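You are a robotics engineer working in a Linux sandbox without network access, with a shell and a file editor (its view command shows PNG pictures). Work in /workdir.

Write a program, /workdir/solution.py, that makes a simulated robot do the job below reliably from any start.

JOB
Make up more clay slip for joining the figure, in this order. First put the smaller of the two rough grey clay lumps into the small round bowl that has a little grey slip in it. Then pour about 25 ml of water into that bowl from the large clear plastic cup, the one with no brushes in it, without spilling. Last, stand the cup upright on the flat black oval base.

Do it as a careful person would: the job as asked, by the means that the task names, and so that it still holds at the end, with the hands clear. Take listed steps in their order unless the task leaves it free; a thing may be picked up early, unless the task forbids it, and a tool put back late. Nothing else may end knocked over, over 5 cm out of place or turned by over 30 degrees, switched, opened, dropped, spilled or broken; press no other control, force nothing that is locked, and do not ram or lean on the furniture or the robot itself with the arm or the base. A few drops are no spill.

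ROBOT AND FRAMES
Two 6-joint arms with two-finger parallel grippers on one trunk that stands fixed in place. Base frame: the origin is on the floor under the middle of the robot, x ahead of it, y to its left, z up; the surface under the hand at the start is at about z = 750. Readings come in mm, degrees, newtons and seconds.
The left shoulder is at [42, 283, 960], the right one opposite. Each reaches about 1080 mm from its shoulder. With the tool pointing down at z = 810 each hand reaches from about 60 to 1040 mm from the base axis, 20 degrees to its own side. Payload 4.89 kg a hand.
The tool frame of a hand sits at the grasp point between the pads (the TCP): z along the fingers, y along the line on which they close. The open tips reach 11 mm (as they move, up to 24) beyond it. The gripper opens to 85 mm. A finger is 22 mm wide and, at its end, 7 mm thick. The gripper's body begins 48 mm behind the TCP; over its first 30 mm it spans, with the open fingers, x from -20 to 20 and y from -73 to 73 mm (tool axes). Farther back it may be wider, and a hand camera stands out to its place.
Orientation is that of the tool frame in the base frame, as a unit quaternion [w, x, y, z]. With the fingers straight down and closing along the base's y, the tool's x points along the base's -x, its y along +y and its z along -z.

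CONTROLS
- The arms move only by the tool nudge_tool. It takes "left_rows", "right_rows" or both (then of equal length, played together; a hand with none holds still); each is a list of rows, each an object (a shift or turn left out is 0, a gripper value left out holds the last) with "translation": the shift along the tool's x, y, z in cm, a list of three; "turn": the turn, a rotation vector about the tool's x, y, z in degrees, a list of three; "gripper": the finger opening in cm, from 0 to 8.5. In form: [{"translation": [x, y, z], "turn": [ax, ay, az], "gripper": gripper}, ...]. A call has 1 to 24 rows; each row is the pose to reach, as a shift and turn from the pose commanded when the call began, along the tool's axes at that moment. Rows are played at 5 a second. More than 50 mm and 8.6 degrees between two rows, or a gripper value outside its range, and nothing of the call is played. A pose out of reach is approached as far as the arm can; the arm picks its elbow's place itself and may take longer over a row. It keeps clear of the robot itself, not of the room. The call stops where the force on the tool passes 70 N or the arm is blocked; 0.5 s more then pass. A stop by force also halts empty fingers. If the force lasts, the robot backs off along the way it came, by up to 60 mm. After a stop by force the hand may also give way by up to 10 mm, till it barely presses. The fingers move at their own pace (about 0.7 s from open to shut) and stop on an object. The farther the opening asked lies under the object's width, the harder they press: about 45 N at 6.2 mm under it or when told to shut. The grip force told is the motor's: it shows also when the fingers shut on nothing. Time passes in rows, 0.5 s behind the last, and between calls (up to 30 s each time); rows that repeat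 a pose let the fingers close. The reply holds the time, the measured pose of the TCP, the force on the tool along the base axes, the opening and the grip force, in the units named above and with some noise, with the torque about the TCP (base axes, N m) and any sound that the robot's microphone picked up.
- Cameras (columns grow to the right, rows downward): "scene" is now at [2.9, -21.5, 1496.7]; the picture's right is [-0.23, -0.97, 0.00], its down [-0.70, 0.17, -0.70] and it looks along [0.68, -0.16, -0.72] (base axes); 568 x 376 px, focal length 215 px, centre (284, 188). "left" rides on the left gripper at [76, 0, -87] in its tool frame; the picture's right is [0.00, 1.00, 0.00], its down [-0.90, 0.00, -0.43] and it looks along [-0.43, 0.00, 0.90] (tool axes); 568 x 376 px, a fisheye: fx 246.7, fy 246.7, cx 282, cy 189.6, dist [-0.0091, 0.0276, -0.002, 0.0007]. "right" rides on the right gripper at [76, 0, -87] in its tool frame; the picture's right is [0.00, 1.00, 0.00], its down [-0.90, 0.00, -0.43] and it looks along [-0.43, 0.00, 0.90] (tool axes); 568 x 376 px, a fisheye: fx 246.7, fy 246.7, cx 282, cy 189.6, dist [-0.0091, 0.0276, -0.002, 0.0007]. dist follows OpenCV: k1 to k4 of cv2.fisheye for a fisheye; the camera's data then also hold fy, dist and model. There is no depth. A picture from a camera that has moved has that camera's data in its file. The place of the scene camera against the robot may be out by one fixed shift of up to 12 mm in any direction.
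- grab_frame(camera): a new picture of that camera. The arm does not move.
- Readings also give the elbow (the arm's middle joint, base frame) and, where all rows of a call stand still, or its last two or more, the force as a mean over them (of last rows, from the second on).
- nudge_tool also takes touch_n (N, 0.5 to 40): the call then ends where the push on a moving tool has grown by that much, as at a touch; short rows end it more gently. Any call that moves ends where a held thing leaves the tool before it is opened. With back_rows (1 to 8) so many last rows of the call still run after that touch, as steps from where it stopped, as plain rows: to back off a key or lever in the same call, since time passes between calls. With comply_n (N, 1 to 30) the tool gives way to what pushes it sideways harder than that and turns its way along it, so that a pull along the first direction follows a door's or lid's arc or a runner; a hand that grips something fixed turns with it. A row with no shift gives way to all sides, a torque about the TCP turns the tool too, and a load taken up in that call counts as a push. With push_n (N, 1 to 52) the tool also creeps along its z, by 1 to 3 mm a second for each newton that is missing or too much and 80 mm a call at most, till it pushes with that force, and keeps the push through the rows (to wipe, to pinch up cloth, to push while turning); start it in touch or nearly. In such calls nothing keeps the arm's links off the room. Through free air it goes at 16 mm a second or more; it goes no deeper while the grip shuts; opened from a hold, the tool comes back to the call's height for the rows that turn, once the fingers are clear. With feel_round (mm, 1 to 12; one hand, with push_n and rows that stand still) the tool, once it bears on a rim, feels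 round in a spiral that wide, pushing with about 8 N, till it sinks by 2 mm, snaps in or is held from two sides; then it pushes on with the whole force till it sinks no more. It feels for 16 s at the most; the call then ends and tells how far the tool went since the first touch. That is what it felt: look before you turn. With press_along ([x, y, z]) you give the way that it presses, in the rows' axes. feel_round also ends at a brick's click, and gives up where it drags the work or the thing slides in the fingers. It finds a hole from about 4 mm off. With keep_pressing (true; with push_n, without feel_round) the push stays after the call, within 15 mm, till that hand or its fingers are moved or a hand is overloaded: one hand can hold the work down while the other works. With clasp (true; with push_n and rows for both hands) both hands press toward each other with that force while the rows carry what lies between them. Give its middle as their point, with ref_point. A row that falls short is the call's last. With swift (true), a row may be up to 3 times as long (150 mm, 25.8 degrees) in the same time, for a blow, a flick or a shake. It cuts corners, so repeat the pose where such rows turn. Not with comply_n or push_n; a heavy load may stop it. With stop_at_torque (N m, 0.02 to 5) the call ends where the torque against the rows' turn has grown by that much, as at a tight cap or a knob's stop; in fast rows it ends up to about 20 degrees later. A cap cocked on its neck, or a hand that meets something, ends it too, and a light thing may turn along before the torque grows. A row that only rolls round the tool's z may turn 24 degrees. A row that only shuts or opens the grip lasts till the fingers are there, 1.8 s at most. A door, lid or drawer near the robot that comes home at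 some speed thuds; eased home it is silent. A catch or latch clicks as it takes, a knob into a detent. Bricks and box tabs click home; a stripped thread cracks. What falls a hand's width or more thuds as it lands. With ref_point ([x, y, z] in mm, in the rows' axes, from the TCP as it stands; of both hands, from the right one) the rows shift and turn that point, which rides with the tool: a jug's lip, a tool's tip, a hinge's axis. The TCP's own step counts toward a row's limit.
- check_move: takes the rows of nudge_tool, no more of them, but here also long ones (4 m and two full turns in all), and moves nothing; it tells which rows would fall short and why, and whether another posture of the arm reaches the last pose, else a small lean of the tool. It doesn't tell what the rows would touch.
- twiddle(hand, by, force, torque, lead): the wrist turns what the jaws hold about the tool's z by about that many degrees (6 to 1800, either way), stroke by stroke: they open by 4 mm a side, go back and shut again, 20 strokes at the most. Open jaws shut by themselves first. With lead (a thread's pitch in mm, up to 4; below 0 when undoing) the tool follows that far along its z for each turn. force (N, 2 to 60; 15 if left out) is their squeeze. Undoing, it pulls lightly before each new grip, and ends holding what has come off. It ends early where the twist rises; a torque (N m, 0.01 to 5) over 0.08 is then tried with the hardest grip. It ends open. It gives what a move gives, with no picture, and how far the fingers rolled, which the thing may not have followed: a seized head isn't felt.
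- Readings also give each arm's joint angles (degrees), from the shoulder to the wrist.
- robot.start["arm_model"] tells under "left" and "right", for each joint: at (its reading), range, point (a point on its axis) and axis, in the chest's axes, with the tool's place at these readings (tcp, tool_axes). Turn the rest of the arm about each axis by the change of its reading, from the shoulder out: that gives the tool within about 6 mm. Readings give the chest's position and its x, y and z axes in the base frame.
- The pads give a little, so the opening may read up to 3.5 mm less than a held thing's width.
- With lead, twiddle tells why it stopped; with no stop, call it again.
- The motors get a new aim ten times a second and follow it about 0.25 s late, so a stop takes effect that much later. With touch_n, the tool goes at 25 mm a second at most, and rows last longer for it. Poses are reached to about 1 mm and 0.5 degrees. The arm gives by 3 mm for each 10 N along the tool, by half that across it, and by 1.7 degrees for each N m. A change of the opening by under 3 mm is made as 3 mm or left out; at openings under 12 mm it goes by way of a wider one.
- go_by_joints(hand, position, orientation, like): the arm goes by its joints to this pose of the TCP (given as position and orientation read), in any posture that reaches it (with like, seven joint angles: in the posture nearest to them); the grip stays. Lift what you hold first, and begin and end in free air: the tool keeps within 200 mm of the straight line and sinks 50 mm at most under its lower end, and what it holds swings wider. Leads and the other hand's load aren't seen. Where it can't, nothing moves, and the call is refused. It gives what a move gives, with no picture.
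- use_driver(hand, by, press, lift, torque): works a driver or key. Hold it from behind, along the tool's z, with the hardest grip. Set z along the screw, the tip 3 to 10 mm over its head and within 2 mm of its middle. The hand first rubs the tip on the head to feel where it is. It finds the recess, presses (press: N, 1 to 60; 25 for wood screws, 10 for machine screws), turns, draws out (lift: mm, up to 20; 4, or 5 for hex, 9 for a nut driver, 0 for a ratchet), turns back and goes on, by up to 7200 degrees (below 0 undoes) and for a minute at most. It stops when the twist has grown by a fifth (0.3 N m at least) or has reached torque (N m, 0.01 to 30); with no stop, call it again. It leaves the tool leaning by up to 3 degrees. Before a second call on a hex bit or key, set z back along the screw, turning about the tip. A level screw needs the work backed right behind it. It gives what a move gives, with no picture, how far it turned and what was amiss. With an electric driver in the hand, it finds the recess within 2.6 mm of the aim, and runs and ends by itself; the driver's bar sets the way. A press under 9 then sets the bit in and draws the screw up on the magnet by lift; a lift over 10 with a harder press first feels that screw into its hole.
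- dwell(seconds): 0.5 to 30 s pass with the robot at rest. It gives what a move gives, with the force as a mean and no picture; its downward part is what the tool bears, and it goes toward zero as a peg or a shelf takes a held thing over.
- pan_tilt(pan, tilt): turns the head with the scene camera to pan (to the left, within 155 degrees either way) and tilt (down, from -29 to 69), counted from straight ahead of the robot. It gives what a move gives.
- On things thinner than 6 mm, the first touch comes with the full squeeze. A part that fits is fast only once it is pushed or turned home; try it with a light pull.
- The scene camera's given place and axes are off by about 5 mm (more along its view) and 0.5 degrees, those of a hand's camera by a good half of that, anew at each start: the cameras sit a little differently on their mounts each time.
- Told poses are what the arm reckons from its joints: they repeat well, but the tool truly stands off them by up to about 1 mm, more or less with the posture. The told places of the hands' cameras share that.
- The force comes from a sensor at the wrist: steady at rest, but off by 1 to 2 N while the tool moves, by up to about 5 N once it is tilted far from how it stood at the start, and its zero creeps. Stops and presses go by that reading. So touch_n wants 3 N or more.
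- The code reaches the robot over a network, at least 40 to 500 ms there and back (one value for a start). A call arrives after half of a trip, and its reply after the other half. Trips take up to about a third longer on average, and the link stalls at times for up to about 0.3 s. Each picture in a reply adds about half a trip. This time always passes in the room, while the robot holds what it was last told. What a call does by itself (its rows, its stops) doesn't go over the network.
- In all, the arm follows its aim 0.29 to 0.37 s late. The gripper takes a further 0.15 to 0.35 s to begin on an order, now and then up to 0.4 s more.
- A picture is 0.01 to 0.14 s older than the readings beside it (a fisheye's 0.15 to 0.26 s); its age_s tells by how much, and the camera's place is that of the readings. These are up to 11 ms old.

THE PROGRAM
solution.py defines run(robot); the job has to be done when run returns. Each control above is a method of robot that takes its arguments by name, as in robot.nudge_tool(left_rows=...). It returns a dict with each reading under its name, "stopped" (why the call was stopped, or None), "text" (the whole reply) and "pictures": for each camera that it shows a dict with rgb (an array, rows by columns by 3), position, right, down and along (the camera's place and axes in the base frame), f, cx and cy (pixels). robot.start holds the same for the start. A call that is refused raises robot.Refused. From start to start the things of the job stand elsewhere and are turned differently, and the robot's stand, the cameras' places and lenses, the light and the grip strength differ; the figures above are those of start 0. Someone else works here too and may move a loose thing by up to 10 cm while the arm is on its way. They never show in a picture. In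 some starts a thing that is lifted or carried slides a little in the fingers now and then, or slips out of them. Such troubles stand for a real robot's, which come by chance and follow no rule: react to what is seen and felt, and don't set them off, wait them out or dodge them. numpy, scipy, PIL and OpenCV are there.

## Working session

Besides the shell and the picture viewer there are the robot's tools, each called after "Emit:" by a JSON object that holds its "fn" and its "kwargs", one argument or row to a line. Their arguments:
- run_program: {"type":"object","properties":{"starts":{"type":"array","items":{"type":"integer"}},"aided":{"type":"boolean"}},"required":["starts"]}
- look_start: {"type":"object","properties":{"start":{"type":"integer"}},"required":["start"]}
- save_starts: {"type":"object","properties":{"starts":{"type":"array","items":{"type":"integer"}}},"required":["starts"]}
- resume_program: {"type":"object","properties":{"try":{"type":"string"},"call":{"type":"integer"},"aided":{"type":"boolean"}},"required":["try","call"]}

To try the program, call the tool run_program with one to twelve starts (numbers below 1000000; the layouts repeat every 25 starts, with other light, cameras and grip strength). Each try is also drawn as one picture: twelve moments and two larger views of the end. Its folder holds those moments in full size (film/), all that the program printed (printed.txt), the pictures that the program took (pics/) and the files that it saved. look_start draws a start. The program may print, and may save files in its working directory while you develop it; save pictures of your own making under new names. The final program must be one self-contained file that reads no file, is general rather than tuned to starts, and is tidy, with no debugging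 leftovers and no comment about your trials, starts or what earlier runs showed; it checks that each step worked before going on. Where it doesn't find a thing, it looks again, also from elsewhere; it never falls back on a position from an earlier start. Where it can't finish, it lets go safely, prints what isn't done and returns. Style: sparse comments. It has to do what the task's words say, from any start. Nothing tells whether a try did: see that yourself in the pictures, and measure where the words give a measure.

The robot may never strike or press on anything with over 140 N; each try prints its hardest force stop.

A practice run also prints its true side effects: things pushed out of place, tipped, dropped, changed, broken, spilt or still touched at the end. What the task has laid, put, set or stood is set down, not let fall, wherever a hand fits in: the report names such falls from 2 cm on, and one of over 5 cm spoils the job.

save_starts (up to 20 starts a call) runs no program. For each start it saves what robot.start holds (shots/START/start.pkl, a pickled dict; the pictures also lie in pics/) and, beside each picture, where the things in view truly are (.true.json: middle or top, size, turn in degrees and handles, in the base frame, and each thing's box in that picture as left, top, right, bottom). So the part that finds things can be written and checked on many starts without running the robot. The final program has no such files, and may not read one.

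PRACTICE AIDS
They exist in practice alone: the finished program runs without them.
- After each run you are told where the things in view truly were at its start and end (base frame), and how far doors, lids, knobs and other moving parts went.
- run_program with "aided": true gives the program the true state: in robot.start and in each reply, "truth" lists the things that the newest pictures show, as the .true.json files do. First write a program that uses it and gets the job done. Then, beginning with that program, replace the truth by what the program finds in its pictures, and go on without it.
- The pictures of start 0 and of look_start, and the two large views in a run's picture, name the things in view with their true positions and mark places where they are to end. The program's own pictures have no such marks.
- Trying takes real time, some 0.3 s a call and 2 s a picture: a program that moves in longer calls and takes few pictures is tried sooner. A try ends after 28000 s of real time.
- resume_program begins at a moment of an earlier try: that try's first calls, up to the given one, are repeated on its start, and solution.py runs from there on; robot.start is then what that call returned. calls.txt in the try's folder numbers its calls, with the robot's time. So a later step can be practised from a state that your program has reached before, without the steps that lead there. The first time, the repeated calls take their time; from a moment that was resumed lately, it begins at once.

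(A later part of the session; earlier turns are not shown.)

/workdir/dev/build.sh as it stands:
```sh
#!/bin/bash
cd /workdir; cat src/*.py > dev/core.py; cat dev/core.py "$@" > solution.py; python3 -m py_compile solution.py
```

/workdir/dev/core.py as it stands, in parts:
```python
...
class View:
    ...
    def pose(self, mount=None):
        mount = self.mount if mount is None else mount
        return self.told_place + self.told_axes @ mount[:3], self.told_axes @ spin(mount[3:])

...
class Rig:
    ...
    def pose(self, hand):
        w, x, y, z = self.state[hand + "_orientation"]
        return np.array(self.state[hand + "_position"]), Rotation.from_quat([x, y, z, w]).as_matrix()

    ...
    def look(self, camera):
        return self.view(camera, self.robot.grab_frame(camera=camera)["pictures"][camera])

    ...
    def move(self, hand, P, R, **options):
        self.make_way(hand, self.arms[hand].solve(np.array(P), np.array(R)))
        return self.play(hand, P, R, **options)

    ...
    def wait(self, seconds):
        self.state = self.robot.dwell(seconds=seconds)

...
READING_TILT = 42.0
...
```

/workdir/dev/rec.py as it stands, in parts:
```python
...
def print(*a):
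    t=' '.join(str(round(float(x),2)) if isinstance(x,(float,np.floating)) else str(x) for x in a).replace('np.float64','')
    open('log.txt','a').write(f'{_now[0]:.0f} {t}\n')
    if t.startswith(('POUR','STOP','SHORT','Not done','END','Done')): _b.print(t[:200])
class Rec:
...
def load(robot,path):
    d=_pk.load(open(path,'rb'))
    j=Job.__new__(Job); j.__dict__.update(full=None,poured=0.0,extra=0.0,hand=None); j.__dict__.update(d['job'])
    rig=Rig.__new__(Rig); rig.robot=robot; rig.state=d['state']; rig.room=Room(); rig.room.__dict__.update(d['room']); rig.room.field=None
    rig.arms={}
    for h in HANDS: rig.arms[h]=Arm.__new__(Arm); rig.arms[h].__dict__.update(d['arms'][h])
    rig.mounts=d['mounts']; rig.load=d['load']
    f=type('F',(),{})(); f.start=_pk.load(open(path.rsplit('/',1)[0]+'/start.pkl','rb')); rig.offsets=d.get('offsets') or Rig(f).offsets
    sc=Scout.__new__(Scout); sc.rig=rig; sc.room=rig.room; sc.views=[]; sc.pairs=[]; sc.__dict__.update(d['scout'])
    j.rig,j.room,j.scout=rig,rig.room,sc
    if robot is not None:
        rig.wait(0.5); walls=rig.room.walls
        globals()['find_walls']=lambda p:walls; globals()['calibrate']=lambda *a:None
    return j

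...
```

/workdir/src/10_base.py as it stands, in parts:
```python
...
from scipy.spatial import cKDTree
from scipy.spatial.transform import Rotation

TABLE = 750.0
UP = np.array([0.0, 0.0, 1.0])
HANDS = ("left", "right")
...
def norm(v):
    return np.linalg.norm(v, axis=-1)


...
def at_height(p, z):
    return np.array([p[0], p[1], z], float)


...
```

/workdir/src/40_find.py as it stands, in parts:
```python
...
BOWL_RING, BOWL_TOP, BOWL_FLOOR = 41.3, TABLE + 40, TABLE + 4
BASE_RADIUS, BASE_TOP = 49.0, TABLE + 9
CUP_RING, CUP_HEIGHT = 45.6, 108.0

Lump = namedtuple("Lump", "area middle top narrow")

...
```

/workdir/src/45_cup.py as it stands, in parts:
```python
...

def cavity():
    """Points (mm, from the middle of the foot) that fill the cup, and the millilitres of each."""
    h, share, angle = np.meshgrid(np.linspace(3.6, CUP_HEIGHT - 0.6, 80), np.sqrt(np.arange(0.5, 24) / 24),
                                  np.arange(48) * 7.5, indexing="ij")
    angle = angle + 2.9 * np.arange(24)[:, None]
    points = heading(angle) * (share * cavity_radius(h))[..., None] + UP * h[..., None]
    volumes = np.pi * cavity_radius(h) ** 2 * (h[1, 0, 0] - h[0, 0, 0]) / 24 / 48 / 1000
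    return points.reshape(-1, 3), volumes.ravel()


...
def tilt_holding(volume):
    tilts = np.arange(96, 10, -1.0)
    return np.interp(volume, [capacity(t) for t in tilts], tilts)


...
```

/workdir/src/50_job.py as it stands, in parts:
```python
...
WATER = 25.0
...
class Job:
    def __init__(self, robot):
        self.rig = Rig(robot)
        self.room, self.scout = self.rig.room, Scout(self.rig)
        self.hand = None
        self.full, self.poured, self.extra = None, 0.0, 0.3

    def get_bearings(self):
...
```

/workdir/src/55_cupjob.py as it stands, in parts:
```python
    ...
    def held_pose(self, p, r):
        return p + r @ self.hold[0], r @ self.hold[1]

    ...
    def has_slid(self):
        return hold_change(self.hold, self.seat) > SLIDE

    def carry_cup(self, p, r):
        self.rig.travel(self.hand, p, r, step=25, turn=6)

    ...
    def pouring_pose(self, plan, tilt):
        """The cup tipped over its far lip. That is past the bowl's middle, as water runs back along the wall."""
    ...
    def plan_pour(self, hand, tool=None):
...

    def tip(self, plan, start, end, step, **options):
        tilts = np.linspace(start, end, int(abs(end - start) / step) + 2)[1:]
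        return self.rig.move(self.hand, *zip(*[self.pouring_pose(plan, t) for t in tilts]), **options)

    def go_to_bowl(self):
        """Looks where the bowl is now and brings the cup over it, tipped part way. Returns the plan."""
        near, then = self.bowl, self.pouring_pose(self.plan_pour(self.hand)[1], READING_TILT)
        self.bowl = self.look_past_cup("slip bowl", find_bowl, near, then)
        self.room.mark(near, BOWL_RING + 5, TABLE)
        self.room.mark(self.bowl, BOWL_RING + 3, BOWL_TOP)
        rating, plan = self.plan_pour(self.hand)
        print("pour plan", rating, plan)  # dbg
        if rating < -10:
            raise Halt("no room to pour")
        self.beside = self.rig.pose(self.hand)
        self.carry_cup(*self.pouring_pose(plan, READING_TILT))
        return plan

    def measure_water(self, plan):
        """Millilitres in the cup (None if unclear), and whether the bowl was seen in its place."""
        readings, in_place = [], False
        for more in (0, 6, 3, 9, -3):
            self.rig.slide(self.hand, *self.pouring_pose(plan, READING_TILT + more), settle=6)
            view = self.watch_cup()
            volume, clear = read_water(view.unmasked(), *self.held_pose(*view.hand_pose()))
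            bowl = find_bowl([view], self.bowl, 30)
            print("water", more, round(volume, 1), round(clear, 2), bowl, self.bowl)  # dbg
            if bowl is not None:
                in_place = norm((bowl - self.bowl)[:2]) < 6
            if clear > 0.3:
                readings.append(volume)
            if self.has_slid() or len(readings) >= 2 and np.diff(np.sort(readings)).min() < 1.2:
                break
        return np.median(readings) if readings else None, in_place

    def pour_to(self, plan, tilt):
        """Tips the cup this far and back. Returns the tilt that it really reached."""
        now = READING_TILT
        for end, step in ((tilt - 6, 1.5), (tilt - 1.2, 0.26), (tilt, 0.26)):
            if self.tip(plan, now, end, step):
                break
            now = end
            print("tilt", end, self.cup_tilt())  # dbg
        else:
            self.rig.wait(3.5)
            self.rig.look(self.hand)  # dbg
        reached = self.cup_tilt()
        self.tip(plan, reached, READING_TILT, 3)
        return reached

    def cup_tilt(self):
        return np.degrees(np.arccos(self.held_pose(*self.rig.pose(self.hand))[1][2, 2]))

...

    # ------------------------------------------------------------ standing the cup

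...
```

```bash
cd /workdir && for r in runs/035_start{11,14,5,7}; do echo $r; grep -E "reach 0|water|POUR|left|tilt" $r/log.txt | cut -c1-120; done; for r in runs/03[7-9]*; do echo $r; grep -E "water|END|tilt" $r/log.txt| cut -c1-100; done
```

```text
runs/035_start11
51 lump Lump(area=2406.25, middle=array([ 500.77, -890.88,    0.  ]), top=(832.4223353394102), narrow=(162.2701569948571
139 reach 0 False [-0.04 -0.26  0.59] 0.71 [93.67  0.4 ]
164 water 0 90.4 0.55 [ 614.29 -716.82  790.  ] [ 615.68 -718.01  790.  ]
168 water 6 88.4 0.55 [ 614.27 -716.79  790.  ] [ 615.68 -718.01  790.  ]
171 water 3 89.5 0.6 [ 614.22 -716.86  790.  ] [ 615.68 -718.01  790.  ]
171 POUR full 89.5 poured 0.0 tilt None extra None
190 water 0 74.1 0.51 [ 614.5  -716.65  790.  ] [ 615.68 -718.01  790.  ]
193 water 6 73.7 0.62 [ 614.59 -716.59  789.99] [ 615.68 -718.01  790.  ]
193 POUR full 89.5 poured 15.6 tilt 65.88 extra -0.1
213 water 0 67.0 0.49 [ 614.54 -716.89  790.  ] [ 615.68 -718.01  790.  ]
216 water 6 64.8 0.56 [ 614.47 -716.92  790.  ] [ 615.68 -718.01  790.  ]
218 water 3 64.0 0.53 [ 614.49 -716.87  790.  ] [ 615.68 -718.01  790.  ]
218 POUR full 89.5 poured 24.6 tilt 67.3 extra -0.0
246 left [ 0.61 -0.87 -0.16] 0.95 [61.01  0.4 ]
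254 Done: the lump and 25 ml of water are in the bowl, the cup is on the base.
runs/035_start14
54 lump Lump(area=2293.75, middle=array([682.32,  22.37,   0.  ]), top=(832.3730239171302), narrow=(-149.27835923746906)
143 reach 0 False [-0.15  0.18  0.15] 0.84 [90.93  0.43]
173 water 0 87.1 0.58 [641.56 226.83 790.  ] [641.29 227.45 790.  ]
176 water 6 85.9 0.65 [641.45 226.84 790.  ] [641.29 227.45 790.  ]
180 water 3 86.8 0.63 [641.52 227.18 790.  ] [641.29 227.45 790.  ]
180 POUR full 86.8 poured 0.0 tilt None extra None
200 water 0 68.3 0.57 [641.62 226.91 790.  ] [641.29 227.45 790.  ]
204 water 6 67.2 0.64 [641.71 226.91 790.  ] [641.29 227.45 790.  ]
204 POUR full 86.8 poured 19.0 tilt 66.28 extra -0.6
224 water 0 68.6 0.57 [641.82 226.57 790.  ] [641.29 227.45 790.  ]
227 water 6 67.3 0.64 [641.68 226.53 790.  ] [641.29 227.45 790.  ]
230 water 3 67.9 0.6 [641.57 226.84 790.  ] [641.29 227.45 790.  ]
230 POUR full 86.8 poured 18.9 tilt 67.21 extra 0.3
251 water 0 66.2 0.58 [641.45 226.43 790.  ] [641.29 227.45 790.  ]
254 water 6 64.8 0.63 [641.62 226.55 790.  ] [641.29 227.45 790.  ]
257 water 3 66.0 0.58 [641.7  226.64 790.  ] [641.29 227.45 790.  ]
257 POUR full 86.8 poured 20.8 tilt 67.81 extra 0.7
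277 water 0 64.8 0.58 [641.57 226.94 790.  ] [641.29 227.45 790.  ]
281 water 6 62.6 0.62 [641.52 226.75 790.  ] [641.29 227.45 790.  ]
283 water 3 64.4 0.57 [641.36 226.69 790.  ] [641.29 227.45 790.  ]
283 POUR full 86.8 poured 22.3 tilt 68.41 extra 1.0
304 water 0 59.0 0.6 [641.67 226.82 790.  ] [641.29 227.45 790.  ]
307 water 6 57.8 0.57 [641.1  226.25 790.  ] [641.29 227.45 790.  ]
310 water 3 58.6 0.6 [641.51 227.31 790.  ] [641.29 227.45 790.  ]
310 POUR full 86.8 poured 28.2 tilt 69.01 extra 0.7
358 left [-0.58  0.9   0.17] 0.95 [60.38  0.36]
370 Done: the lump and 28 ml of water are in the bowl, the cup is on the base.
runs/035_start5
49 lump Lump(area=2418.75, middle=array([733.32,  73.17,   0.  ]), top=(832.7954193325415), narrow=(-150.12937992275624)
134 reach 0 False [-0.21  0.03  0.42] 0.82 [92.98  0.43]
163 water 0 92.6 0.55 [692.25 275.65 790.  ] [693.07 276.51 790.  ]
166 water 6 87.8 0.6 [692.   275.58 790.  ] [693.07 276.51 790.  ]
168 water 3 88.6 0.61 [692.12 276.2  790.  ] [693.07 276.51 790.  ]
168 POUR full 88.6 poured 0.0 tilt None extra None
188 water 0 73.8 0.55 [692.32 276.01 790.  ] [693.07 276.51 790.  ]
191 water 6 71.9 0.59 [692.03 275.85 790.  ] [693.07 276.51 790.  ]
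193 water 3 74.4 0.59 [691.85 275.65 790.  ] [693.07 276.51 790.  ]
193 POUR full 88.6 poured 14.7 tilt 66.01 extra 0.0
213 water 0 70.1 0.56 [692.   275.72 790.01] [693.07 276.51 790.  ]
216 water 6 68.3 0.63 [692.06 276.12 789.99] [693.07 276.51 790.  ]
218 water 3 70.7 0.55 [692.28 275.84 790.  ] [693.07 276.51 790.  ]
218 POUR full 88.6 poured 18.4 tilt 67.58 extra 1.0
237 water 0 65.5 0.53 [692.04 275.85 790.  ] [693.07 276.51 790.  ]
240 water 6 64.4 0.6 [692.07 275.91 790.  ] [693.07 276.51 790.  ]
240 POUR full 88.6 poured 23.6 tilt 68.58 extra 1.3
285 left [0.56 0.24 0.32] 0.96 [63.54  0.47]
296 Done: the lump and 24 ml of water are in the bowl, the cup is on the base.
runs/035_start7
50 lump Lump(area=2287.5, middle=array([633.77, -28.93,   0.  ]), top=(832.6254557901877), narrow=(-149.8166783025139)) 
138 reach 0 False [0.47 0.25 0.86] 0.82 [99.81  0.4 ]
165 water 0 96.1 0.42 [593.44 176.09 790.  ] [592.63 175.68 790.  ]
168 water 6 92.7 0.6 [593.63 175.97 789.99] [592.63 175.68 790.  ]
172 water 3 94.4 0.58 [593.35 176.19 790.  ] [592.63 175.68 790.  ]
174 water 9 79.9 0.14 [593.53 175.58 790.02] [592.63 175.68 790.  ]
178 water -3 98.1 0.37 [593.48 176.28 790.  ] [592.63 175.68 790.  ]
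178 POUR full 95.3 poured 0.0 tilt None extra None
198 water 0 88.8 0.48 [593.46 175.89 790.  ] [592.63 175.68 790.  ]
201 water 6 85.6 0.59 [593.61 176.11 790.  ] [592.63 175.68 790.  ]
204 water 3 88.0 0.62 [593.46 175.95 790.  ] [592.63 175.68 790.  ]
204 POUR full 95.3 poured 7.2 tilt 65.03 extra 1.1
224 water 0 72.0 0.41 [593.49 176.34 790.  ] [592.63 175.68 790.  ]
226 water 6 70.5 0.61 [593.56 175.68 789.98] [592.63 175.68 790.  ]
229 water 3 71.0 0.5 [593.51 175.91 790.  ] [592.63 175.68 790.  ]
229 POUR full 95.3 poured 24.3 tilt 67.61 extra 1.2
253 left [-0.43  0.4   0.09] 0.93 [71.82  0.55]
264 Done: the lump and 24 ml of water are in the bowl, the cup is on the base.
runs/037_start7
148 END ((200.05728879664537), 90, 0)
161 water 0 94.5 0.55 None [ 440. -200.  790.]
164 water 6 93.9 0.51 None [ 440. -200.  790.]
195 END 94.2
runs/038_start14
166 water 0 85.8 0.59 None [ 434. -202.  790.]
170 water 6 84.1 0.58 None [ 434. -202.  790.]
172 water 3 85.5 0.6 None [ 434. -202.  790.]
177 tilt 61.74 61.36
182 tilt 66.54 66.83
184 tilt 67.74 67.75
193 water 0 65.0 0.48 None [ 434. -202.  790.]
196 water 6 64.2 0.57 None [ 434. -202.  790.]
196 END 85.47 64.6 20.86 67.76 0.39
runs/039_start5
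157 water 0 87.7 0.54 None [ 452. -206.  790.]
159 water 6 90.2 0.41 None [ 452. -206.  790.]
162 water 3 88.2 0.56 None [ 452. -206.  790.]
166 tilt 61.32 61.14
170 tilt 66.12 66.03
172 tilt 67.32 67.43
181 water 0 69.1 0.5 None [ 452. -206.  790.]
184 water 6 66.5 0.54 None [ 452. -206.  790.]
186 water 3 67.3 0.43 None [ 452. -206.  790.]
186 END 88.18 67.29 20.9 67.43 0.48
```

```bash
cd /workdir && cat dev/t30.py; python3 dev/t30.py 035_start11 035_start14 035_start5 035_start7 034_start0 2>&1 | tail -30
```

```text
from off import *
import re
for run in sys.argv[1:]:
    j=ck(run+'/ck_c'); log=open(f'/workdir/runs/{run}/log.txt').read()
    L=re.findall(r'POUR full (\S+) poured (\S+) tilt (\S+)',log)[1:]
    for rec,l in zip(recs(run,'*pour_to*'),L):
        v=view(j,rec); p,r=j.rig.pose('right'); a=r@j.hold[1]; a2=v.hand_pose()[1]@j.hold[1]; left=float(l[0])-float(l[1])
        t=np.degrees(np.arccos(a[2,2])); t2=np.degrees(np.arccos(a2[2,2]))
        print(run,rec['name'][:4],'cmd',l[2],'real',round(t,2),round(t2,2),'poured',l[1],'extra',round(t2-tilt_holding(left),2),j.rig.joints('right').round(), j.rig.state['right_wrist_torque'])
035_start11 v034 cmd 65.88 real 65.98 66.01 poured 15.6 extra 0.05 [ -51.   36.  124.  212.   59. -112.] [-0.25, -0.55, -0.18]
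035_start11 v037 cmd 67.3 real 67.49 67.53 poured 24.6 extra 0.21 [ -51.   36.  125.  215.   58. -111.] [-0.3, -0.64, -0.24]
035_start14 v034 cmd 66.28 real 66.82 66.7 poured 19.0 extra -0.17 [ 41.  56.  78. 192.  96. -86.] [-0.03, 0.17, 0.06]
035_start14 v037 cmd 67.21 real 67.05 67.12 poured 18.9 extra 0.25 [ 41.  56.  78. 193.  96. -86.] [-0.01, 0.28, 0.16]
035_start14 v041 cmd 67.81 real 67.88 67.77 poured 20.8 extra 0.61 [ 41.  56.  78. 194.  97. -86.] [0.0, 0.23, 0.16]
035_start14 v045 cmd 68.41 real 68.28 68.3 poured 22.3 extra 0.91 [ 41.  56.  78. 195.  97. -86.] [-0.1, 0.29, 0.08]
035_start14 v049 cmd 69.01 real 68.92 68.85 poured 28.2 extra 0.54 [ 41.  57.  78. 196.  97. -86.] [-0.05, 0.22, 0.06]
035_start5 v034 cmd 66.01 real 65.97 66.01 poured 14.7 extra 0.05 [ 40.  64.  60. 182.  92. -89.] [-0.28, 0.2, -0.13]
035_start5 v038 cmd 67.58 real 67.49 67.43 poured 18.4 extra 0.91 [ 40.  64.  61. 185.  92. -89.] [-0.28, 0.2, -0.12]
035_start5 v042 cmd 68.58 real 68.45 68.47 poured 23.6 extra 1.16 [ 40.  64.  61. 186.  92. -89.] [-0.21, 0.25, 0.0]
035_start7 v036 cmd 65.03 real 64.73 64.77 poured 7.2 extra 0.85 [ 28.  61.  42.  65.  44. 133.] [-0.18, -0.19, 0.29]
035_start7 v040 cmd 67.61 real 67.83 67.8 poured 24.3 extra 1.4 [ 27.  62.  40.  61.  42. 130.] [-0.19, -0.15, 0.37]
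034_start0 v014 cmd 66.04 real 66.5 66.41 poured 17.5 extra -0.01 [ 40.  63.  61. 183.  92. -89.] [-0.09, -0.02, -0.01]
034_start0 v017 cmd 67.18 real 67.24 67.19 poured 26.4 extra -0.59 [ 40.  64.  61. 184.  92. -89.] [-0.04, -0.08, 0.04]
```

```bash
cd /workdir && python3 - <<'EOF'
import re
p='src/45_cup.py'; s=open(p).read()
s=s.replace('''def cavity():
    """Points (mm, from the middle of the foot) that fill the cup, and the millilitres of each."""''','''def cavity():
    """Points (mm, from the middle of the foot) that fill the cup, and the millilitres that each stands for."""''')
s=s.replace("/ 24 / 48 / 1000\n","/ 24 / 48 / 1000 * GAUGE\n")
open(p,'w').write(s)
p='src/40_find.py'; s=open(p).read()
s=s.replace("CUP_RING, CUP_HEIGHT = 45.6, 108.0\n","CUP_RING, CUP_HEIGHT = 45.6, 108.0\nGAUGE = 1.2  # ml that the cup holds for each cubic centimetre under the water line as it is seen\n")
open(p,'w').write(s)
p='src/55_cupjob.py'; s=open(p).read()
s=s.replace("for more in (0, 6, 3, 9, -3):","for more in (0, 3, 6, 4.5, 1.5, -2):")
s=s.replace('''            if self.has_slid() or len(readings) >= 2 and np.diff(np.sort(readings)).min() < 1.2:
                break
        return np.median(readings) if readings else None, in_place''','''            if self.has_slid() or len(readings) >= 3 and np.ptp(readings) < 3.5:
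                break
        return trim_mean(readings, 0.25) if readings else None, in_place''')
open(p,'w').write(s)
p='src/10_base.py'; s=open(p).read()
s=s.replace("from scipy.spatial.transform import Rotation\n","from scipy.spatial.transform import Rotation\nfrom scipy.stats import trim_mean\n")
open(p,'w').write(s)
EOF
cat > dev/e11.py <<'EOF'
def run(robot):
    import glob
    def off(f):
        st=_pk.load(open(f,'rb'))['state']
        return sum(norm(np.array(st[h+'_position'])-robot.start[h+'_position']) for h in HANDS)+abs(st['time']-robot.start['time'])*0.01
    f=min(glob.glob('/workdir/runs/03[5-9]*/ck_c.pkl'),key=off); print('resume',f,off(f))
    j=load(Rec(robot),f)
    spots=[s for s in j.scout.bare if norm(s-j.base)>130]
    spots.sort(key=lambda s:norm(s[:2]-[440,-200]))
    for s in spots[::3]:
        j.bowl=at_height(s,BOWL_TOP); rating,plan=j.plan_pour(j.hand)
        if rating>5: break
    j.carry_cup(*j.pouring_pose(plan,READING_TILT))
    left=full=j.measure_water(plan)[0]
    for i in range(7):
        tilt=tilt_holding(left-10)+0.4
        now=READING_TILT
        for end,step in ((tilt-6,1.5),(tilt-1.2,0.26),(tilt,0.12)):
            j.tip(plan,now,end,step); now=end
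        j.rig.wait(3.5); j.rig.look(j.hand); j.rig.wait(6.5); j.rig.look(j.hand)
        t=j.cup_tilt()
        j.tip(plan,t,t-3,0.3); j.tip(plan,t-3,READING_TILT,3)
        new=j.measure_water(plan)[0]; print('END',left,new,left-new,tilt,t,t-tilt_holding(new)); left=new
    print('END',full-left)
EOF
bash dev/build.sh dev/rec.py dev/e11.py
```

```text
(no output)
```

Emit:
{"fn": "resume_program", "kwargs": {
  "try": "035_start5",
  "call": 75
}}

```text
start 5: the program ran to its end; ended at 429 s after 126 calls; force stops 0; side effects: water cup tipped; spilled 34 ml or g; water cup is still touched; something was spilt; picture: runs/040_start5/film.png
truly, at the start (base frame, mm): small clay lump middle [732.0, 72.0, 820.0]; slip bowl middle [693.0, 276.0, 770.0], turned -90.0 degrees; clear water cup middle [880.0, -148.0, 804.0], turned -142.0 degrees; black oval base middle [435.0, -21.0, 754.0], turned -65.0 degrees; clay-crusted tub middle [700.0, 426.0, 812.0], turned -50.0 degrees; spray button middle [735.0, -141.0, 876.0], slid to -0.0 (shut 0.0, open 6.0); cream plastic smoother middle [672.0, 340.0, 751.0], turned -6.0 degrees; lid middle [758.0, 414.0, 764.0], turned -16.0 degrees; yellow paint pot middle [762.0, 436.0, 764.0], turned -16.0 degrees; lid middle [821.0, 553.0, 831.0], turned -90.0 degrees; blue ball tool middle [746.0, 379.0, 756.0], turned 176.0 degrees; blue paint tube middle [748.0, 322.0, 761.0], turned -36.0 degrees; small spray bottle middle [735.0, -141.0, 807.0], turned -90.0 degrees; lid middle [876.0, 477.0, 835.0], turned -50.0 degrees; white glue bottle middle [821.0, 553.0, 794.0], turned -90.0 degrees; lid middle [845.0, 354.0, 764.0], turned -150.0 degrees
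truly, at the end (base frame, mm): small clay lump middle [692.0, 277.0, 764.0]; slip bowl middle [693.0, 276.0, 770.0], turned -90.0 degrees; clear water cup middle [438.0, -164.0, 842.0], turned 37.0 degrees; black oval base middle [435.0, -21.0, 754.0], turned -65.0 degrees; blue paint tube middle [748.0, 322.0, 761.0], turned -36.0 degrees; grey wooden stick middle [775.0, 272.0, 754.0], turned -26.0 degrees; pink-tipped stick middle [766.0, 263.0, 754.0], turned -31.0 degrees; big clay lump middle [802.0, 157.0, 821.0]; clay-crusted tub middle [700.0, 426.0, 812.0], turned -50.0 degrees; toothpick middle [672.0, 319.0, 751.0], turned -29.0 degrees; blue ball tool middle [746.0, 379.0, 756.0], turned 176.0 degrees; cream plastic smoother middle [672.0, 340.0, 751.0], turned -6.0 degrees; lid middle [845.0, 354.0, 764.0], turned -150.0 degrees; pink paint pot middle [855.0, 337.0, 764.0], turned -150.0 degrees; lid middle [758.0, 414.0, 764.0], turned -16.0 degrees; turntable plate middle [786.0, 115.0, 804.0], turned to -0.1 degrees (shut 0.0, open 360.0)
truly, parts that move: spray button slides from 0 (shut) to 6 (open) mm: -0 at the start, -0 to -0 on the way, -0 at the end; turntable plate turns from 0 (shut) to 360 (open) degrees: -0.1 at the start, -0.1 to -0.1 on the way, -0.1 at the end
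END 105.61 97.76 7.85 65.52 65.87 1.01
END 97.76 90.86 6.9 66.47 66.27 0.58
END 90.86 79.57 11.29 67.34 66.95 -0.16
END 79.57 76.32 3.24 68.81 68.81 1.28
END 76.32 75.52 0.8 69.24 68.9 1.27
END 75.52 72.22 3.3 69.35 69.39 1.33
END 72.22 71.4 0.82 69.81 69.47 1.3
END 34.21
```

```bash
cd /workdir && python3 - <<'EOF'
p='dev/e11.py'; s=open(p).read()
a=s.index("    for i in range(7):"); b=s.index("        new=j.measure")
s=s[:a]+'''    for i in range(6):
        tilt=tilt_holding(left-9)+1.3
        j.tip(plan,READING_TILT,tilt-7,1.5); j.tip(plan,tilt-7,tilt-3.5,0.5); j.rig.wait(8); t0=j.cup_tilt()
        j.tip(plan,t0,tilt,0.16); t1=j.cup_tilt()
        j.rig.look(j.hand); j.rig.wait(4); j.rig.look(j.hand)
        t=j.cup_tilt(); print('tilts',t0,t1,t)
        j.tip(plan,t,t-3,0.3); j.tip(plan,t-3,READING_TILT,3)
'''+s[b:]
open(p,'w').write(s)
EOF
bash dev/build.sh dev/rec.py dev/e11.py
```

```text
(no output)
```

Emit:
{"fn": "resume_program", "kwargs": {
  "try": "035_start5",
  "call": 75
}}

```text
start 5: the program ran to its end; ended at 400 s after 105 calls; force stops 0; side effects: water cup tipped; spilled 73 ml or g; water cup is still touched; something was spilt; picture: runs/041_start5/film.png
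truly, at the start (base frame, mm): small clay lump middle [732.0, 72.0, 820.0]; slip bowl middle [693.0, 276.0, 770.0], turned -90.0 degrees; clear water cup middle [880.0, -148.0, 804.0], turned -142.0 degrees; black oval base middle [435.0, -21.0, 754.0], turned -65.0 degrees; clay-crusted tub middle [700.0, 426.0, 812.0], turned -50.0 degrees; spray button middle [735.0, -141.0, 876.0], slid to -0.0 (shut 0.0, open 6.0); cream plastic smoother middle [672.0, 340.0, 751.0], turned -6.0 degrees; lid middle [758.0, 414.0, 764.0], turned -16.0 degrees; yellow paint pot middle [762.0, 436.0, 764.0], turned -16.0 degrees; lid middle [821.0, 553.0, 831.0], turned -90.0 degrees; blue ball tool middle [746.0, 379.0, 756.0], turned 176.0 degrees; blue paint tube middle [748.0, 322.0, 761.0], turned -36.0 degrees; small spray bottle middle [735.0, -141.0, 807.0], turned -90.0 degrees; lid middle [876.0, 477.0, 835.0], turned -50.0 degrees; white glue bottle middle [821.0, 553.0, 794.0], turned -90.0 degrees; lid middle [845.0, 354.0, 764.0], turned -150.0 degrees
truly, at the end (base frame, mm): small clay lump middle [692.0, 277.0, 764.0]; slip bowl middle [693.0, 276.0, 770.0], turned -90.0 degrees; clear water cup middle [438.0, -163.0, 841.0], turned 42.0 degrees; black oval base middle [435.0, -21.0, 754.0], turned -65.0 degrees; blue paint tube middle [748.0, 322.0, 761.0], turned -36.0 degrees; grey wooden stick middle [775.0, 272.0, 754.0], turned -26.0 degrees; pink-tipped stick middle [766.0, 263.0, 754.0], turned -31.0 degrees; big clay lump middle [802.0, 157.0, 821.0]; clay-crusted tub middle [700.0, 426.0, 812.0], turned -50.0 degrees; blue ball tool middle [746.0, 379.0, 756.0], turned 176.0 degrees; cream plastic smoother middle [672.0, 340.0, 751.0], turned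 -6.0 degrees; lid middle [845.0, 354.0, 764.0], turned -150.0 degrees; pink paint pot middle [855.0, 337.0, 764.0], turned -150.0 degrees; lid middle [758.0, 414.0, 764.0], turned -16.0 degrees; turntable plate middle [786.0, 115.0, 804.0], turned to -0.1 degrees (shut 0.0, open 360.0); yellow paint pot middle [762.0, 436.0, 764.0], turned -16.0 degrees
truly, parts that move: spray button slides from 0 (shut) to 6 (open) mm: -0 at the start, -0 to -0 on the way, -0 at the end; turntable plate turns from 0 (shut) to 360 (open) degrees: -0.1 at the start, -0.1 to -0.1 on the way, -0.1 at the end
END 105.88 82.65 23.23 66.26 66.52 -0.2
END 82.65 63.92 18.72 69.17 69.15 -0.02
END 63.92 51.14 12.78 71.74 71.27 0.28
END 51.14 46.23 4.91 73.66 73.63 1.91
END 46.23 40.95 5.28 74.44 74.28 1.73
END 40.95 35.7 5.25 75.32 75.55 2.15
END 70.18
```

```bash
cd /workdir && grep -E "tilts|watch" runs/041_start5/log.txt | cut -c1-100 | head -40; ls runs/041_start5/*run-* | head -20; cat dev/crop.py
```

```text
157   watch 1 0.83 [-0.1 40.3 -4.3] [0.  7.8] 0.3 6.1 41.8
160   watch 1 0.82 [-0.1 40.3 -4.5] [0.4 7.8] 0.8 6.1 41.2
162   watch 1 0.8 [-0.2 40.3 -4.5] [0.7 7.8] 1.4 6.1 42.2
187 tilts 62.65 66.52 66.52
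195   watch 1 0.8 [-0.3 40.3 -4.3] [0.3 7.7] 0.9 6.1 41.8
197   watch 1 0.81 [-0.4 40.3 -4.4] [0.6 7.8] 1.4 6.1 41.4
200   watch 1 0.75 [-0.1 40.3 -4.2] [-0.2  7.7] 0.5 6.1 41.5
202   watch 1 0.8 [-0.3 40.3 -4.5] [0.7 7.8] 1.4 6.1 41.9
204   watch 1 0.78 [-0.4 40.3 -4.3] [0.6 7.8] 1.4 6.1 41.5
207   watch 1 0.79 [-0.2 40.4 -4.5] [0.5 7.8] 1.1 6.1 42.3
232 tilts 65.58 69.15 69.15
240   watch 1 0.82 [-0.1 40.3 -4.1] [-0.1  7.8] 0.5 6.1 41.5
242   watch 1 0.8 [-0.1 40.3 -4.2] [0.  7.8] 0.4 6.1 41.0
245   watch 1 0.8 [-0.3 40.3 -4.5] [0.9 7.8] 1.8 6.1 41.3
270 tilts 68.29 71.27 71.27
278   watch 1 0.78 [-0.3 40.4 -4.4] [0.8 7.9] 1.6 6.1 41.3
281   watch 1 0.8 [-0.2 40.4 -4. ] [-0.   7.8] 0.6 6.1 41.7
283   watch 1 0.8 [-0.2 40.4 -4.4] [0.7 7.8] 1.4 6.1 41.4
309 tilts 70.05 73.63 73.63
317   watch 1 0.81 [-0.4 40.3 -4.4] [0.9 7.8] 1.9 6.1 41.1
320   watch 1 0.8 [-0.1 40.3 -4.1] [0.  7.8] 0.5 6.1 41.7
322   watch 1 0.79 [-0.1 40.3 -4. ] [-0.2  7.7] 0.7 6.1 41.4
348 tilts 70.82 74.28 74.28
356   watch 1 0.83 [-0.1 40.4 -4.1] [-0.1  7.8] 0.5 6.1 41.3
358   watch 1 0.83 [-0.1 40.3 -4. ] [-0.1  7.7] 0.6 6.1 41.2
361   watch 1 0.78 [-0.2 40.4 -4.3] [0.3 7.8] 0.8 6.1 41.7
387 tilts 71.68 75.71 75.55
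395   watch 1 0.84 [-0.2 40.3 -4. ] [0.1 7.8] 0.7 6.1 41.1
398   watch 1 0.8 [-0.4 40.3 -4.3] [0.8 7.8] 1.6 6.1 41.7
400   watch 1 0.8 [-0.2 40.3 -3.8] [-0.1  7.8] 0.8 6.1 41.3
runs/041_start5/v004_r_run-module.pkl
runs/041_start5/v005_r_run-module.pkl
runs/041_start5/v012_r_run-module.pkl
runs/041_start5/v013_r_run-module.pkl
runs/041_start5/v017_r_run-module.pkl
runs/041_start5/v018_r_run-module.pkl
runs/041_start5/v022_r_run-module.pkl
runs/041_start5/v023_r_run-module.pkl
runs/041_start5/v027_r_run-module.pkl
runs/041_start5/v028_r_run-module.pkl
runs/041_start5/v032_r_run-module.pkl
runs/041_start5/v033_r_run-module.pkl
import sys,pickle,cv2,numpy as np
# usage: crop.py cols scale x0 y0 x1 y1 pkl...
cols=int(sys.argv[1]); sc=float(sys.argv[2]); x0,y0,x1,y1=map(int,sys.argv[3:7]); ims=[]
for f in sys.argv[7:]:
    r=pickle.load(open(f,'rb')); im=np.asarray(r['pic']['rgb'])[y0:y1,x0:x1,::-1].copy()
    im=cv2.resize(im,None,fx=sc,fy=sc,interpolation=cv2.INTER_CUBIC)
    cv2.putText(im,f.split('/')[-2]+' '+f.split('/')[-1][:12],(4,14),0,0.45,(0,255,255),1); ims.append(im)
while len(ims)%cols: ims.append(ims[0]*0)
cv2.imwrite('/workdir/view/a.png',np.vstack([np.hstack(ims[i:i+cols]) for i in range(0,len(ims),cols)]))
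```

```bash
cd /workdir && python3 dev/crop.py 4 1.0 100 0 568 376 runs/041_start5/*run-module.pkl
```

```text
(no output)
```

View /workdir/view/a.png

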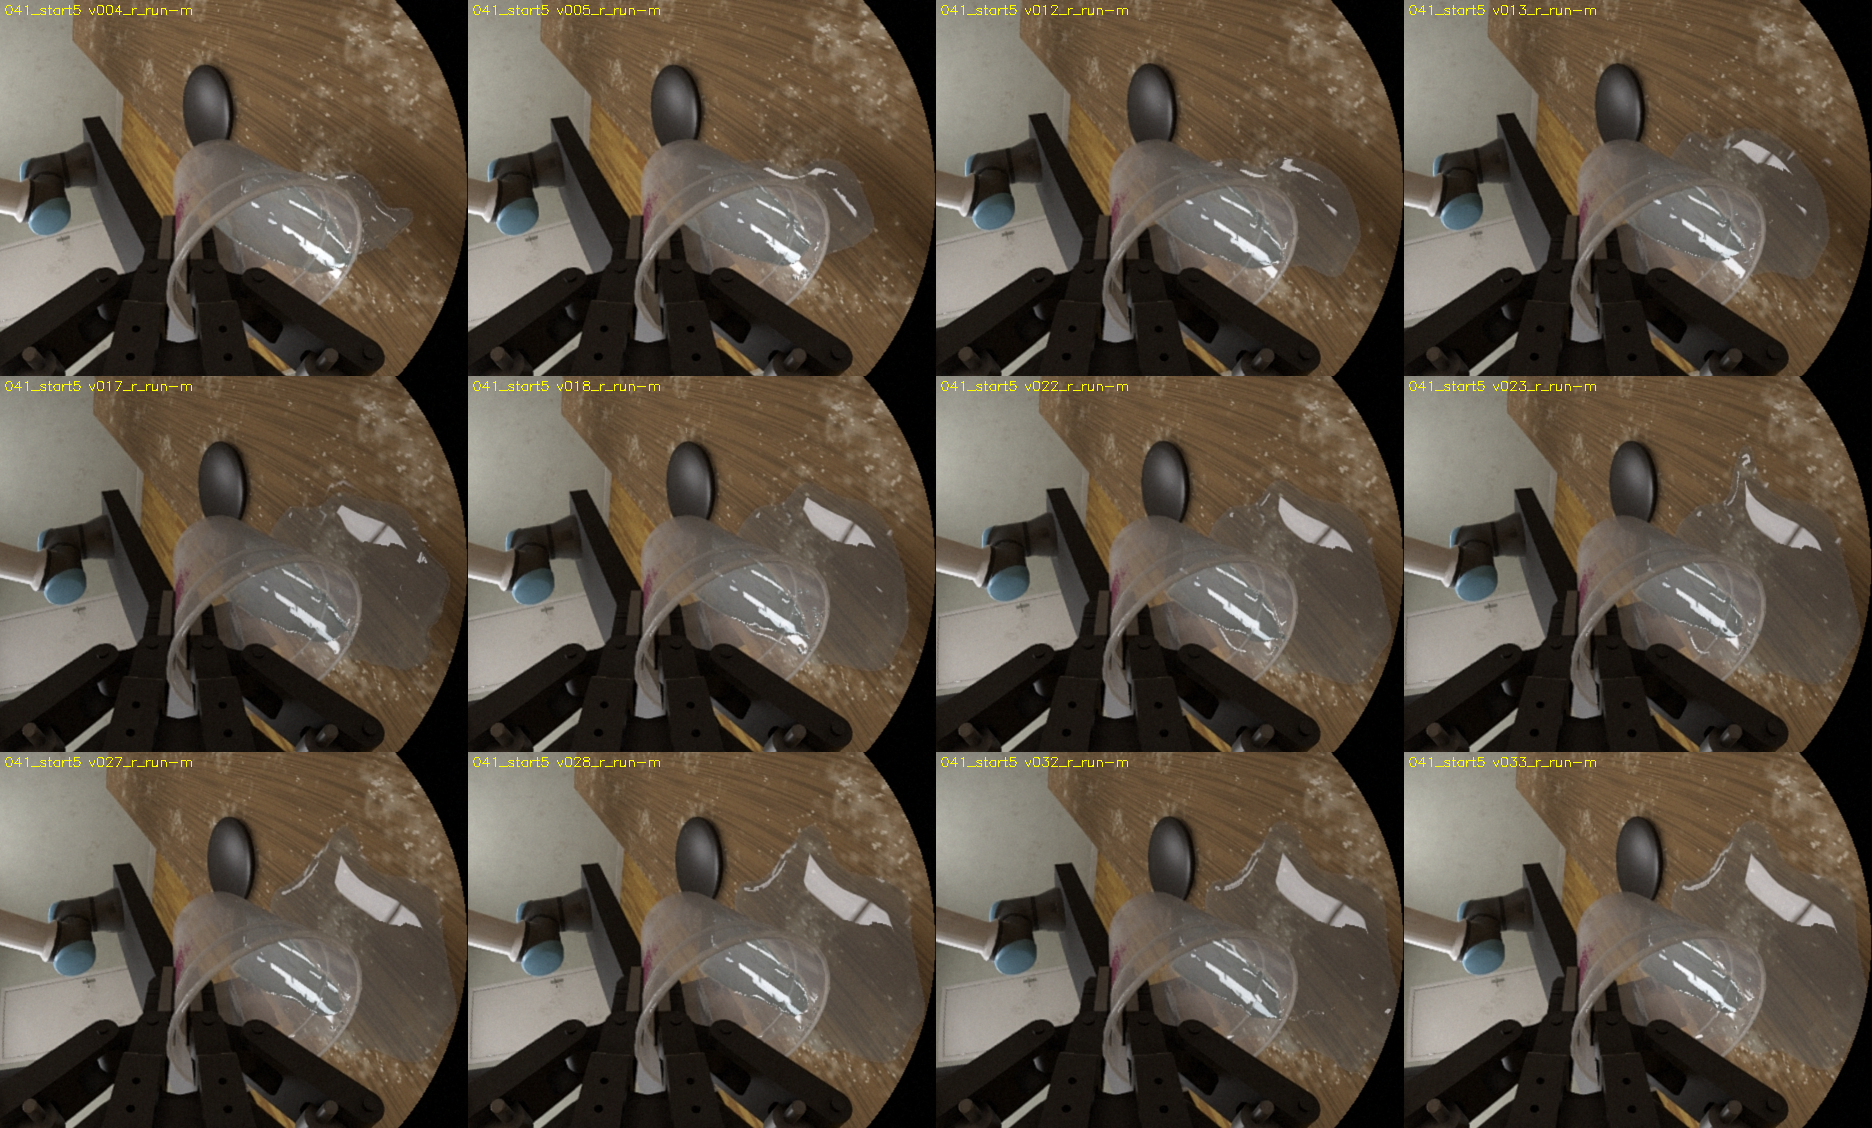

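```bash
cd /workdir && python3 - <<'EOF'
p='dev/e11.py'; s=open(p).read()
a=s.index("    for i in range(6):"); b=s.index("    print('END',full-left)")
s=s[:a]+'''    for head in (2.2,1.8,2.6,2.2,1.8,2.6,2.2,3.0,2.2,2.6,1.8,2.6):
        tilt=tilt_holding(left)+head
        j.tip(plan,READING_TILT,tilt-6,1.5); t0=j.cup_tilt()
        tilts=list(np.linspace(tilt-6,tilt,13)[1:])+[tilt]+list(tilt-np.array([0.7,2,4,6]))
        j.rig.move(j.hand,*zip(*[j.pouring_pose(plan,t) for t in tilts])); t1=j.cup_tilt()
        j.tip(plan,tilt-6,READING_TILT,3)
        new=j.measure_water(plan)[0]; print('END',head,left,left-new,t0-tilt+6,t1-tilt+6); left=new
'''+s[b:]
open(p,'w').write(s)
EOF
bash dev/build.sh dev/rec.py dev/e11.py
```

```text
(no output)
```

Emit:
{"fn": "resume_program", "kwargs": {
  "try": "035_start7",
  "call": 75
}}

```text
start 7: the program ran to its end; ended at 391 s after 123 calls; force stops 0; side effects: water cup tipped; spilled 32 ml or g; water cup is still touched; something was spilt; picture: runs/042_start7/film.png
truly, at the start (base frame, mm): small clay lump middle [632.0, -28.0, 820.0]; slip bowl middle [593.0, 176.0, 770.0], turned -90.0 degrees; clear water cup middle [780.0, -248.0, 804.0], turned -142.0 degrees; black oval base middle [467.0, -1.0, 754.0], turned -165.0 degrees; spray button middle [635.0, -241.0, 876.0], slid to -0.0 (shut 0.0, open 6.0); small spray bottle middle [635.0, -241.0, 807.0], turned -90.0 degrees; clay-crusted tub middle [600.0, 326.0, 812.0], turned -50.0 degrees; pink smoothing stick middle [619.0, -155.0, 752.0], turned -149.0 degrees; blue hook tool middle [691.0, -156.0, 754.0], turned -127.0 degrees; turntable plate middle [686.0, 15.0, 804.0], turned to -0.0 degrees (shut 0.0, open 360.0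); lid middle [855.0, -222.0, 822.0], turned -162.0 degrees; paint-stained tissue middle [638.0, -328.0, 751.0], its own corners [[538.0, -337.0, 750.0], [573.0, -405.0, 751.0], [738.0, -320.0, 751.0], [704.0, -252.0, 751.0]], 100% lying open; cream plastic smoother middle [572.0, 240.0, 751.0], turned -6.0 degrees; big clay lump middle [702.0, 57.0, 821.0]; lid middle [657.0, 314.0, 764.0], turned -16.0 degrees; grey tissue middle [652.0, -343.0, 750.0], its own corners [[543.0, -373.0, 750.0], [597.0, -442.0, 750.0], [761.0, -313.0, 750.0], [706.0, -244.0, 750.0]], 100% lying open
truly, at the end (base frame, mm): small clay lump middle [593.0, 178.0, 765.0]; slip bowl middle [593.0, 176.0, 770.0], turned -90.0 degrees; clear water cup middle [430.0, -148.0, 841.0], turned 39.0 degrees; black oval base middle [467.0, -1.0, 754.0], turned -165.0 degrees; blue paint tube middle [648.0, 222.0, 761.0], turned -36.0 degrees; big clay lump middle [702.0, 57.0, 821.0]; pink-tipped stick middle [666.0, 163.0, 754.0], turned -31.0 degrees; grey wooden stick middle [675.0, 172.0, 754.0], turned -26.0 degrees; toothpick middle [572.0, 219.0, 751.0], turned -29.0 degrees; clay-crusted tub middle [600.0, 326.0, 812.0], turned -50.0 degrees; blue ball tool middle [646.0, 279.0, 756.0], turned 176.0 degrees; cream plastic smoother middle [572.0, 240.0, 751.0], turned -6.0 degrees; pink paint pot middle [755.0, 237.0, 764.0], turned -150.0 degrees; lid middle [745.0, 254.0, 764.0], turned -150.0 degrees; turntable plate middle [686.0, 15.0, 804.0], turned to -0.2 degrees (shut 0.0, open 360.0); lid middle [657.0, 314.0, 764.0], turned -16.0 degrees
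truly, parts that move: spray button slides from 0 (shut) to 6 (open) mm: -0 at the start, -0 to -0 on the way, -0 at the end; turntable plate turns from 0 (shut) to 360 (open) degrees: -0 at the start, -0.2 to -0 on the way, -0.2 at the end
END 2.2 112.74 5.14 0.05 0.04
END 1.8 107.6 0.9 0.27 -0.25
END 2.6 106.7 4.58 -0.16 0.08
END 2.2 102.11 0.74 0.08 -0.22
END 1.8 101.38 1.79 0.22 -0.25
END 2.6 99.59 2.93 -0.21 0.03
END 2.2 96.66 3.41 -0.23 0.38
END 3.0 93.25 6.34 0.01 -0.07
END 2.2 86.9 1.0 -0.05 0.04
END 2.6 85.91 3.48 0.13 0.25
END 1.8 82.43 -1.14 0.11 0.04
END 2.6 83.57 2.01 -0.21 -0.01
END 31.18
```

```bash
cd /workdir && python3 - <<'EOF'
p='src/55_cupjob.py'; s=open(p).read()
a=s.index("    def tip(self, plan"); b=s.index("    def go_to_bowl")
s=s[:a]+s[b:]
a=s.index("    def pour_to(self"); b=s.index("    # ------------------------------------------------------------ standing")
s=s[:a]+'''    def tip(self, plan, tilts):
        """Tips the cup through these tilts, from the reading tilt and back to it."""
        def steps(start, end, step):
            return np.linspace(start, end, int(abs(end - start) / step) + 2)[1:]

        def play(part):
            return self.rig.move(self.hand, *zip(*[self.pouring_pose(plan, t) for t in part]))

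        if not play(steps(READING_TILT, tilts[0], 1.5)):
            play(tilts[1:])
        print("tilt", max(tilts), tilts[-1], self.cup_tilt())  # dbg
        self.rig.look(self.hand)  # dbg
        play(steps(self.cup_tilt(), READING_TILT, 3))

    def cup_tilt(self):
        return np.degrees(np.arccos(self.held_pose(*self.rig.pose(self.hand))[1][2, 2]))

    def pouring_tilts(self, left):
        """Most of the water goes in a stream that runs out by itself, the rest in short nods."""
        if self.pours == 0:
            return tilt_holding(left - 0.75 * WATER) + 0.2 + np.minimum(0.28 * np.arange(-21, 20), 0)
        top = tilt_holding(left) + 1.7 + 0.3 * self.dry_nods + min(WATER - self.poured, 7) / 4.3
        return top - np.append(np.linspace(6, 0, 13), [0, 0.7, 2, 4, 6])

    def enough_water(self):
        return self.poured > WATER - 2.2

    def pour_water(self):
        """Pours in stages, and reads the water in the cup between them."""
        plan, tipped, sure = self.go_to_bowl(), False, False
        for _ in range(12):
            (left, in_place), before = self.measure_water(plan), self.poured
            if left is None:
                break
            self.full = self.full if self.pours else left
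            self.poured = self.full - left
            self.dry_nods += tipped and self.poured < before + 1
            print("POUR full", round(self.full, 1), "poured", round(self.poured, 1))  # dbg
            if self.enough_water() or self.has_slid():
                break
            tipped = in_place or sure
            if tipped:
                self.tip(plan, self.pouring_tilts(left))
                self.pours, sure = self.pours + 1, False
            else:
                self.carry_cup(*self.beside)
                near, plan = self.bowl, self.go_to_bowl()
                sure = norm((self.bowl - near)[:2]) < 5
        self.carry_cup(*self.beside)

'''+s[b:]
open(p,'w').write(s)
p='src/50_job.py'; s=open(p).read()
s=s.replace("        self.full, self.poured, self.extra = None, 0.0, 0.3\n","        self.full, self.poured = None, 0.0\n        self.pours, self.dry_nods = 0, 0\n")
open(p,'w').write(s)
p='dev/rec.py'; s=open(p).read()
s=s.replace("extra=0.0,hand=None","pours=0,dry_nods=0,hand=None")
open(p,'w').write(s)
EOF
bash dev/build.sh dev/rec.py
```

```text
(no output)
```

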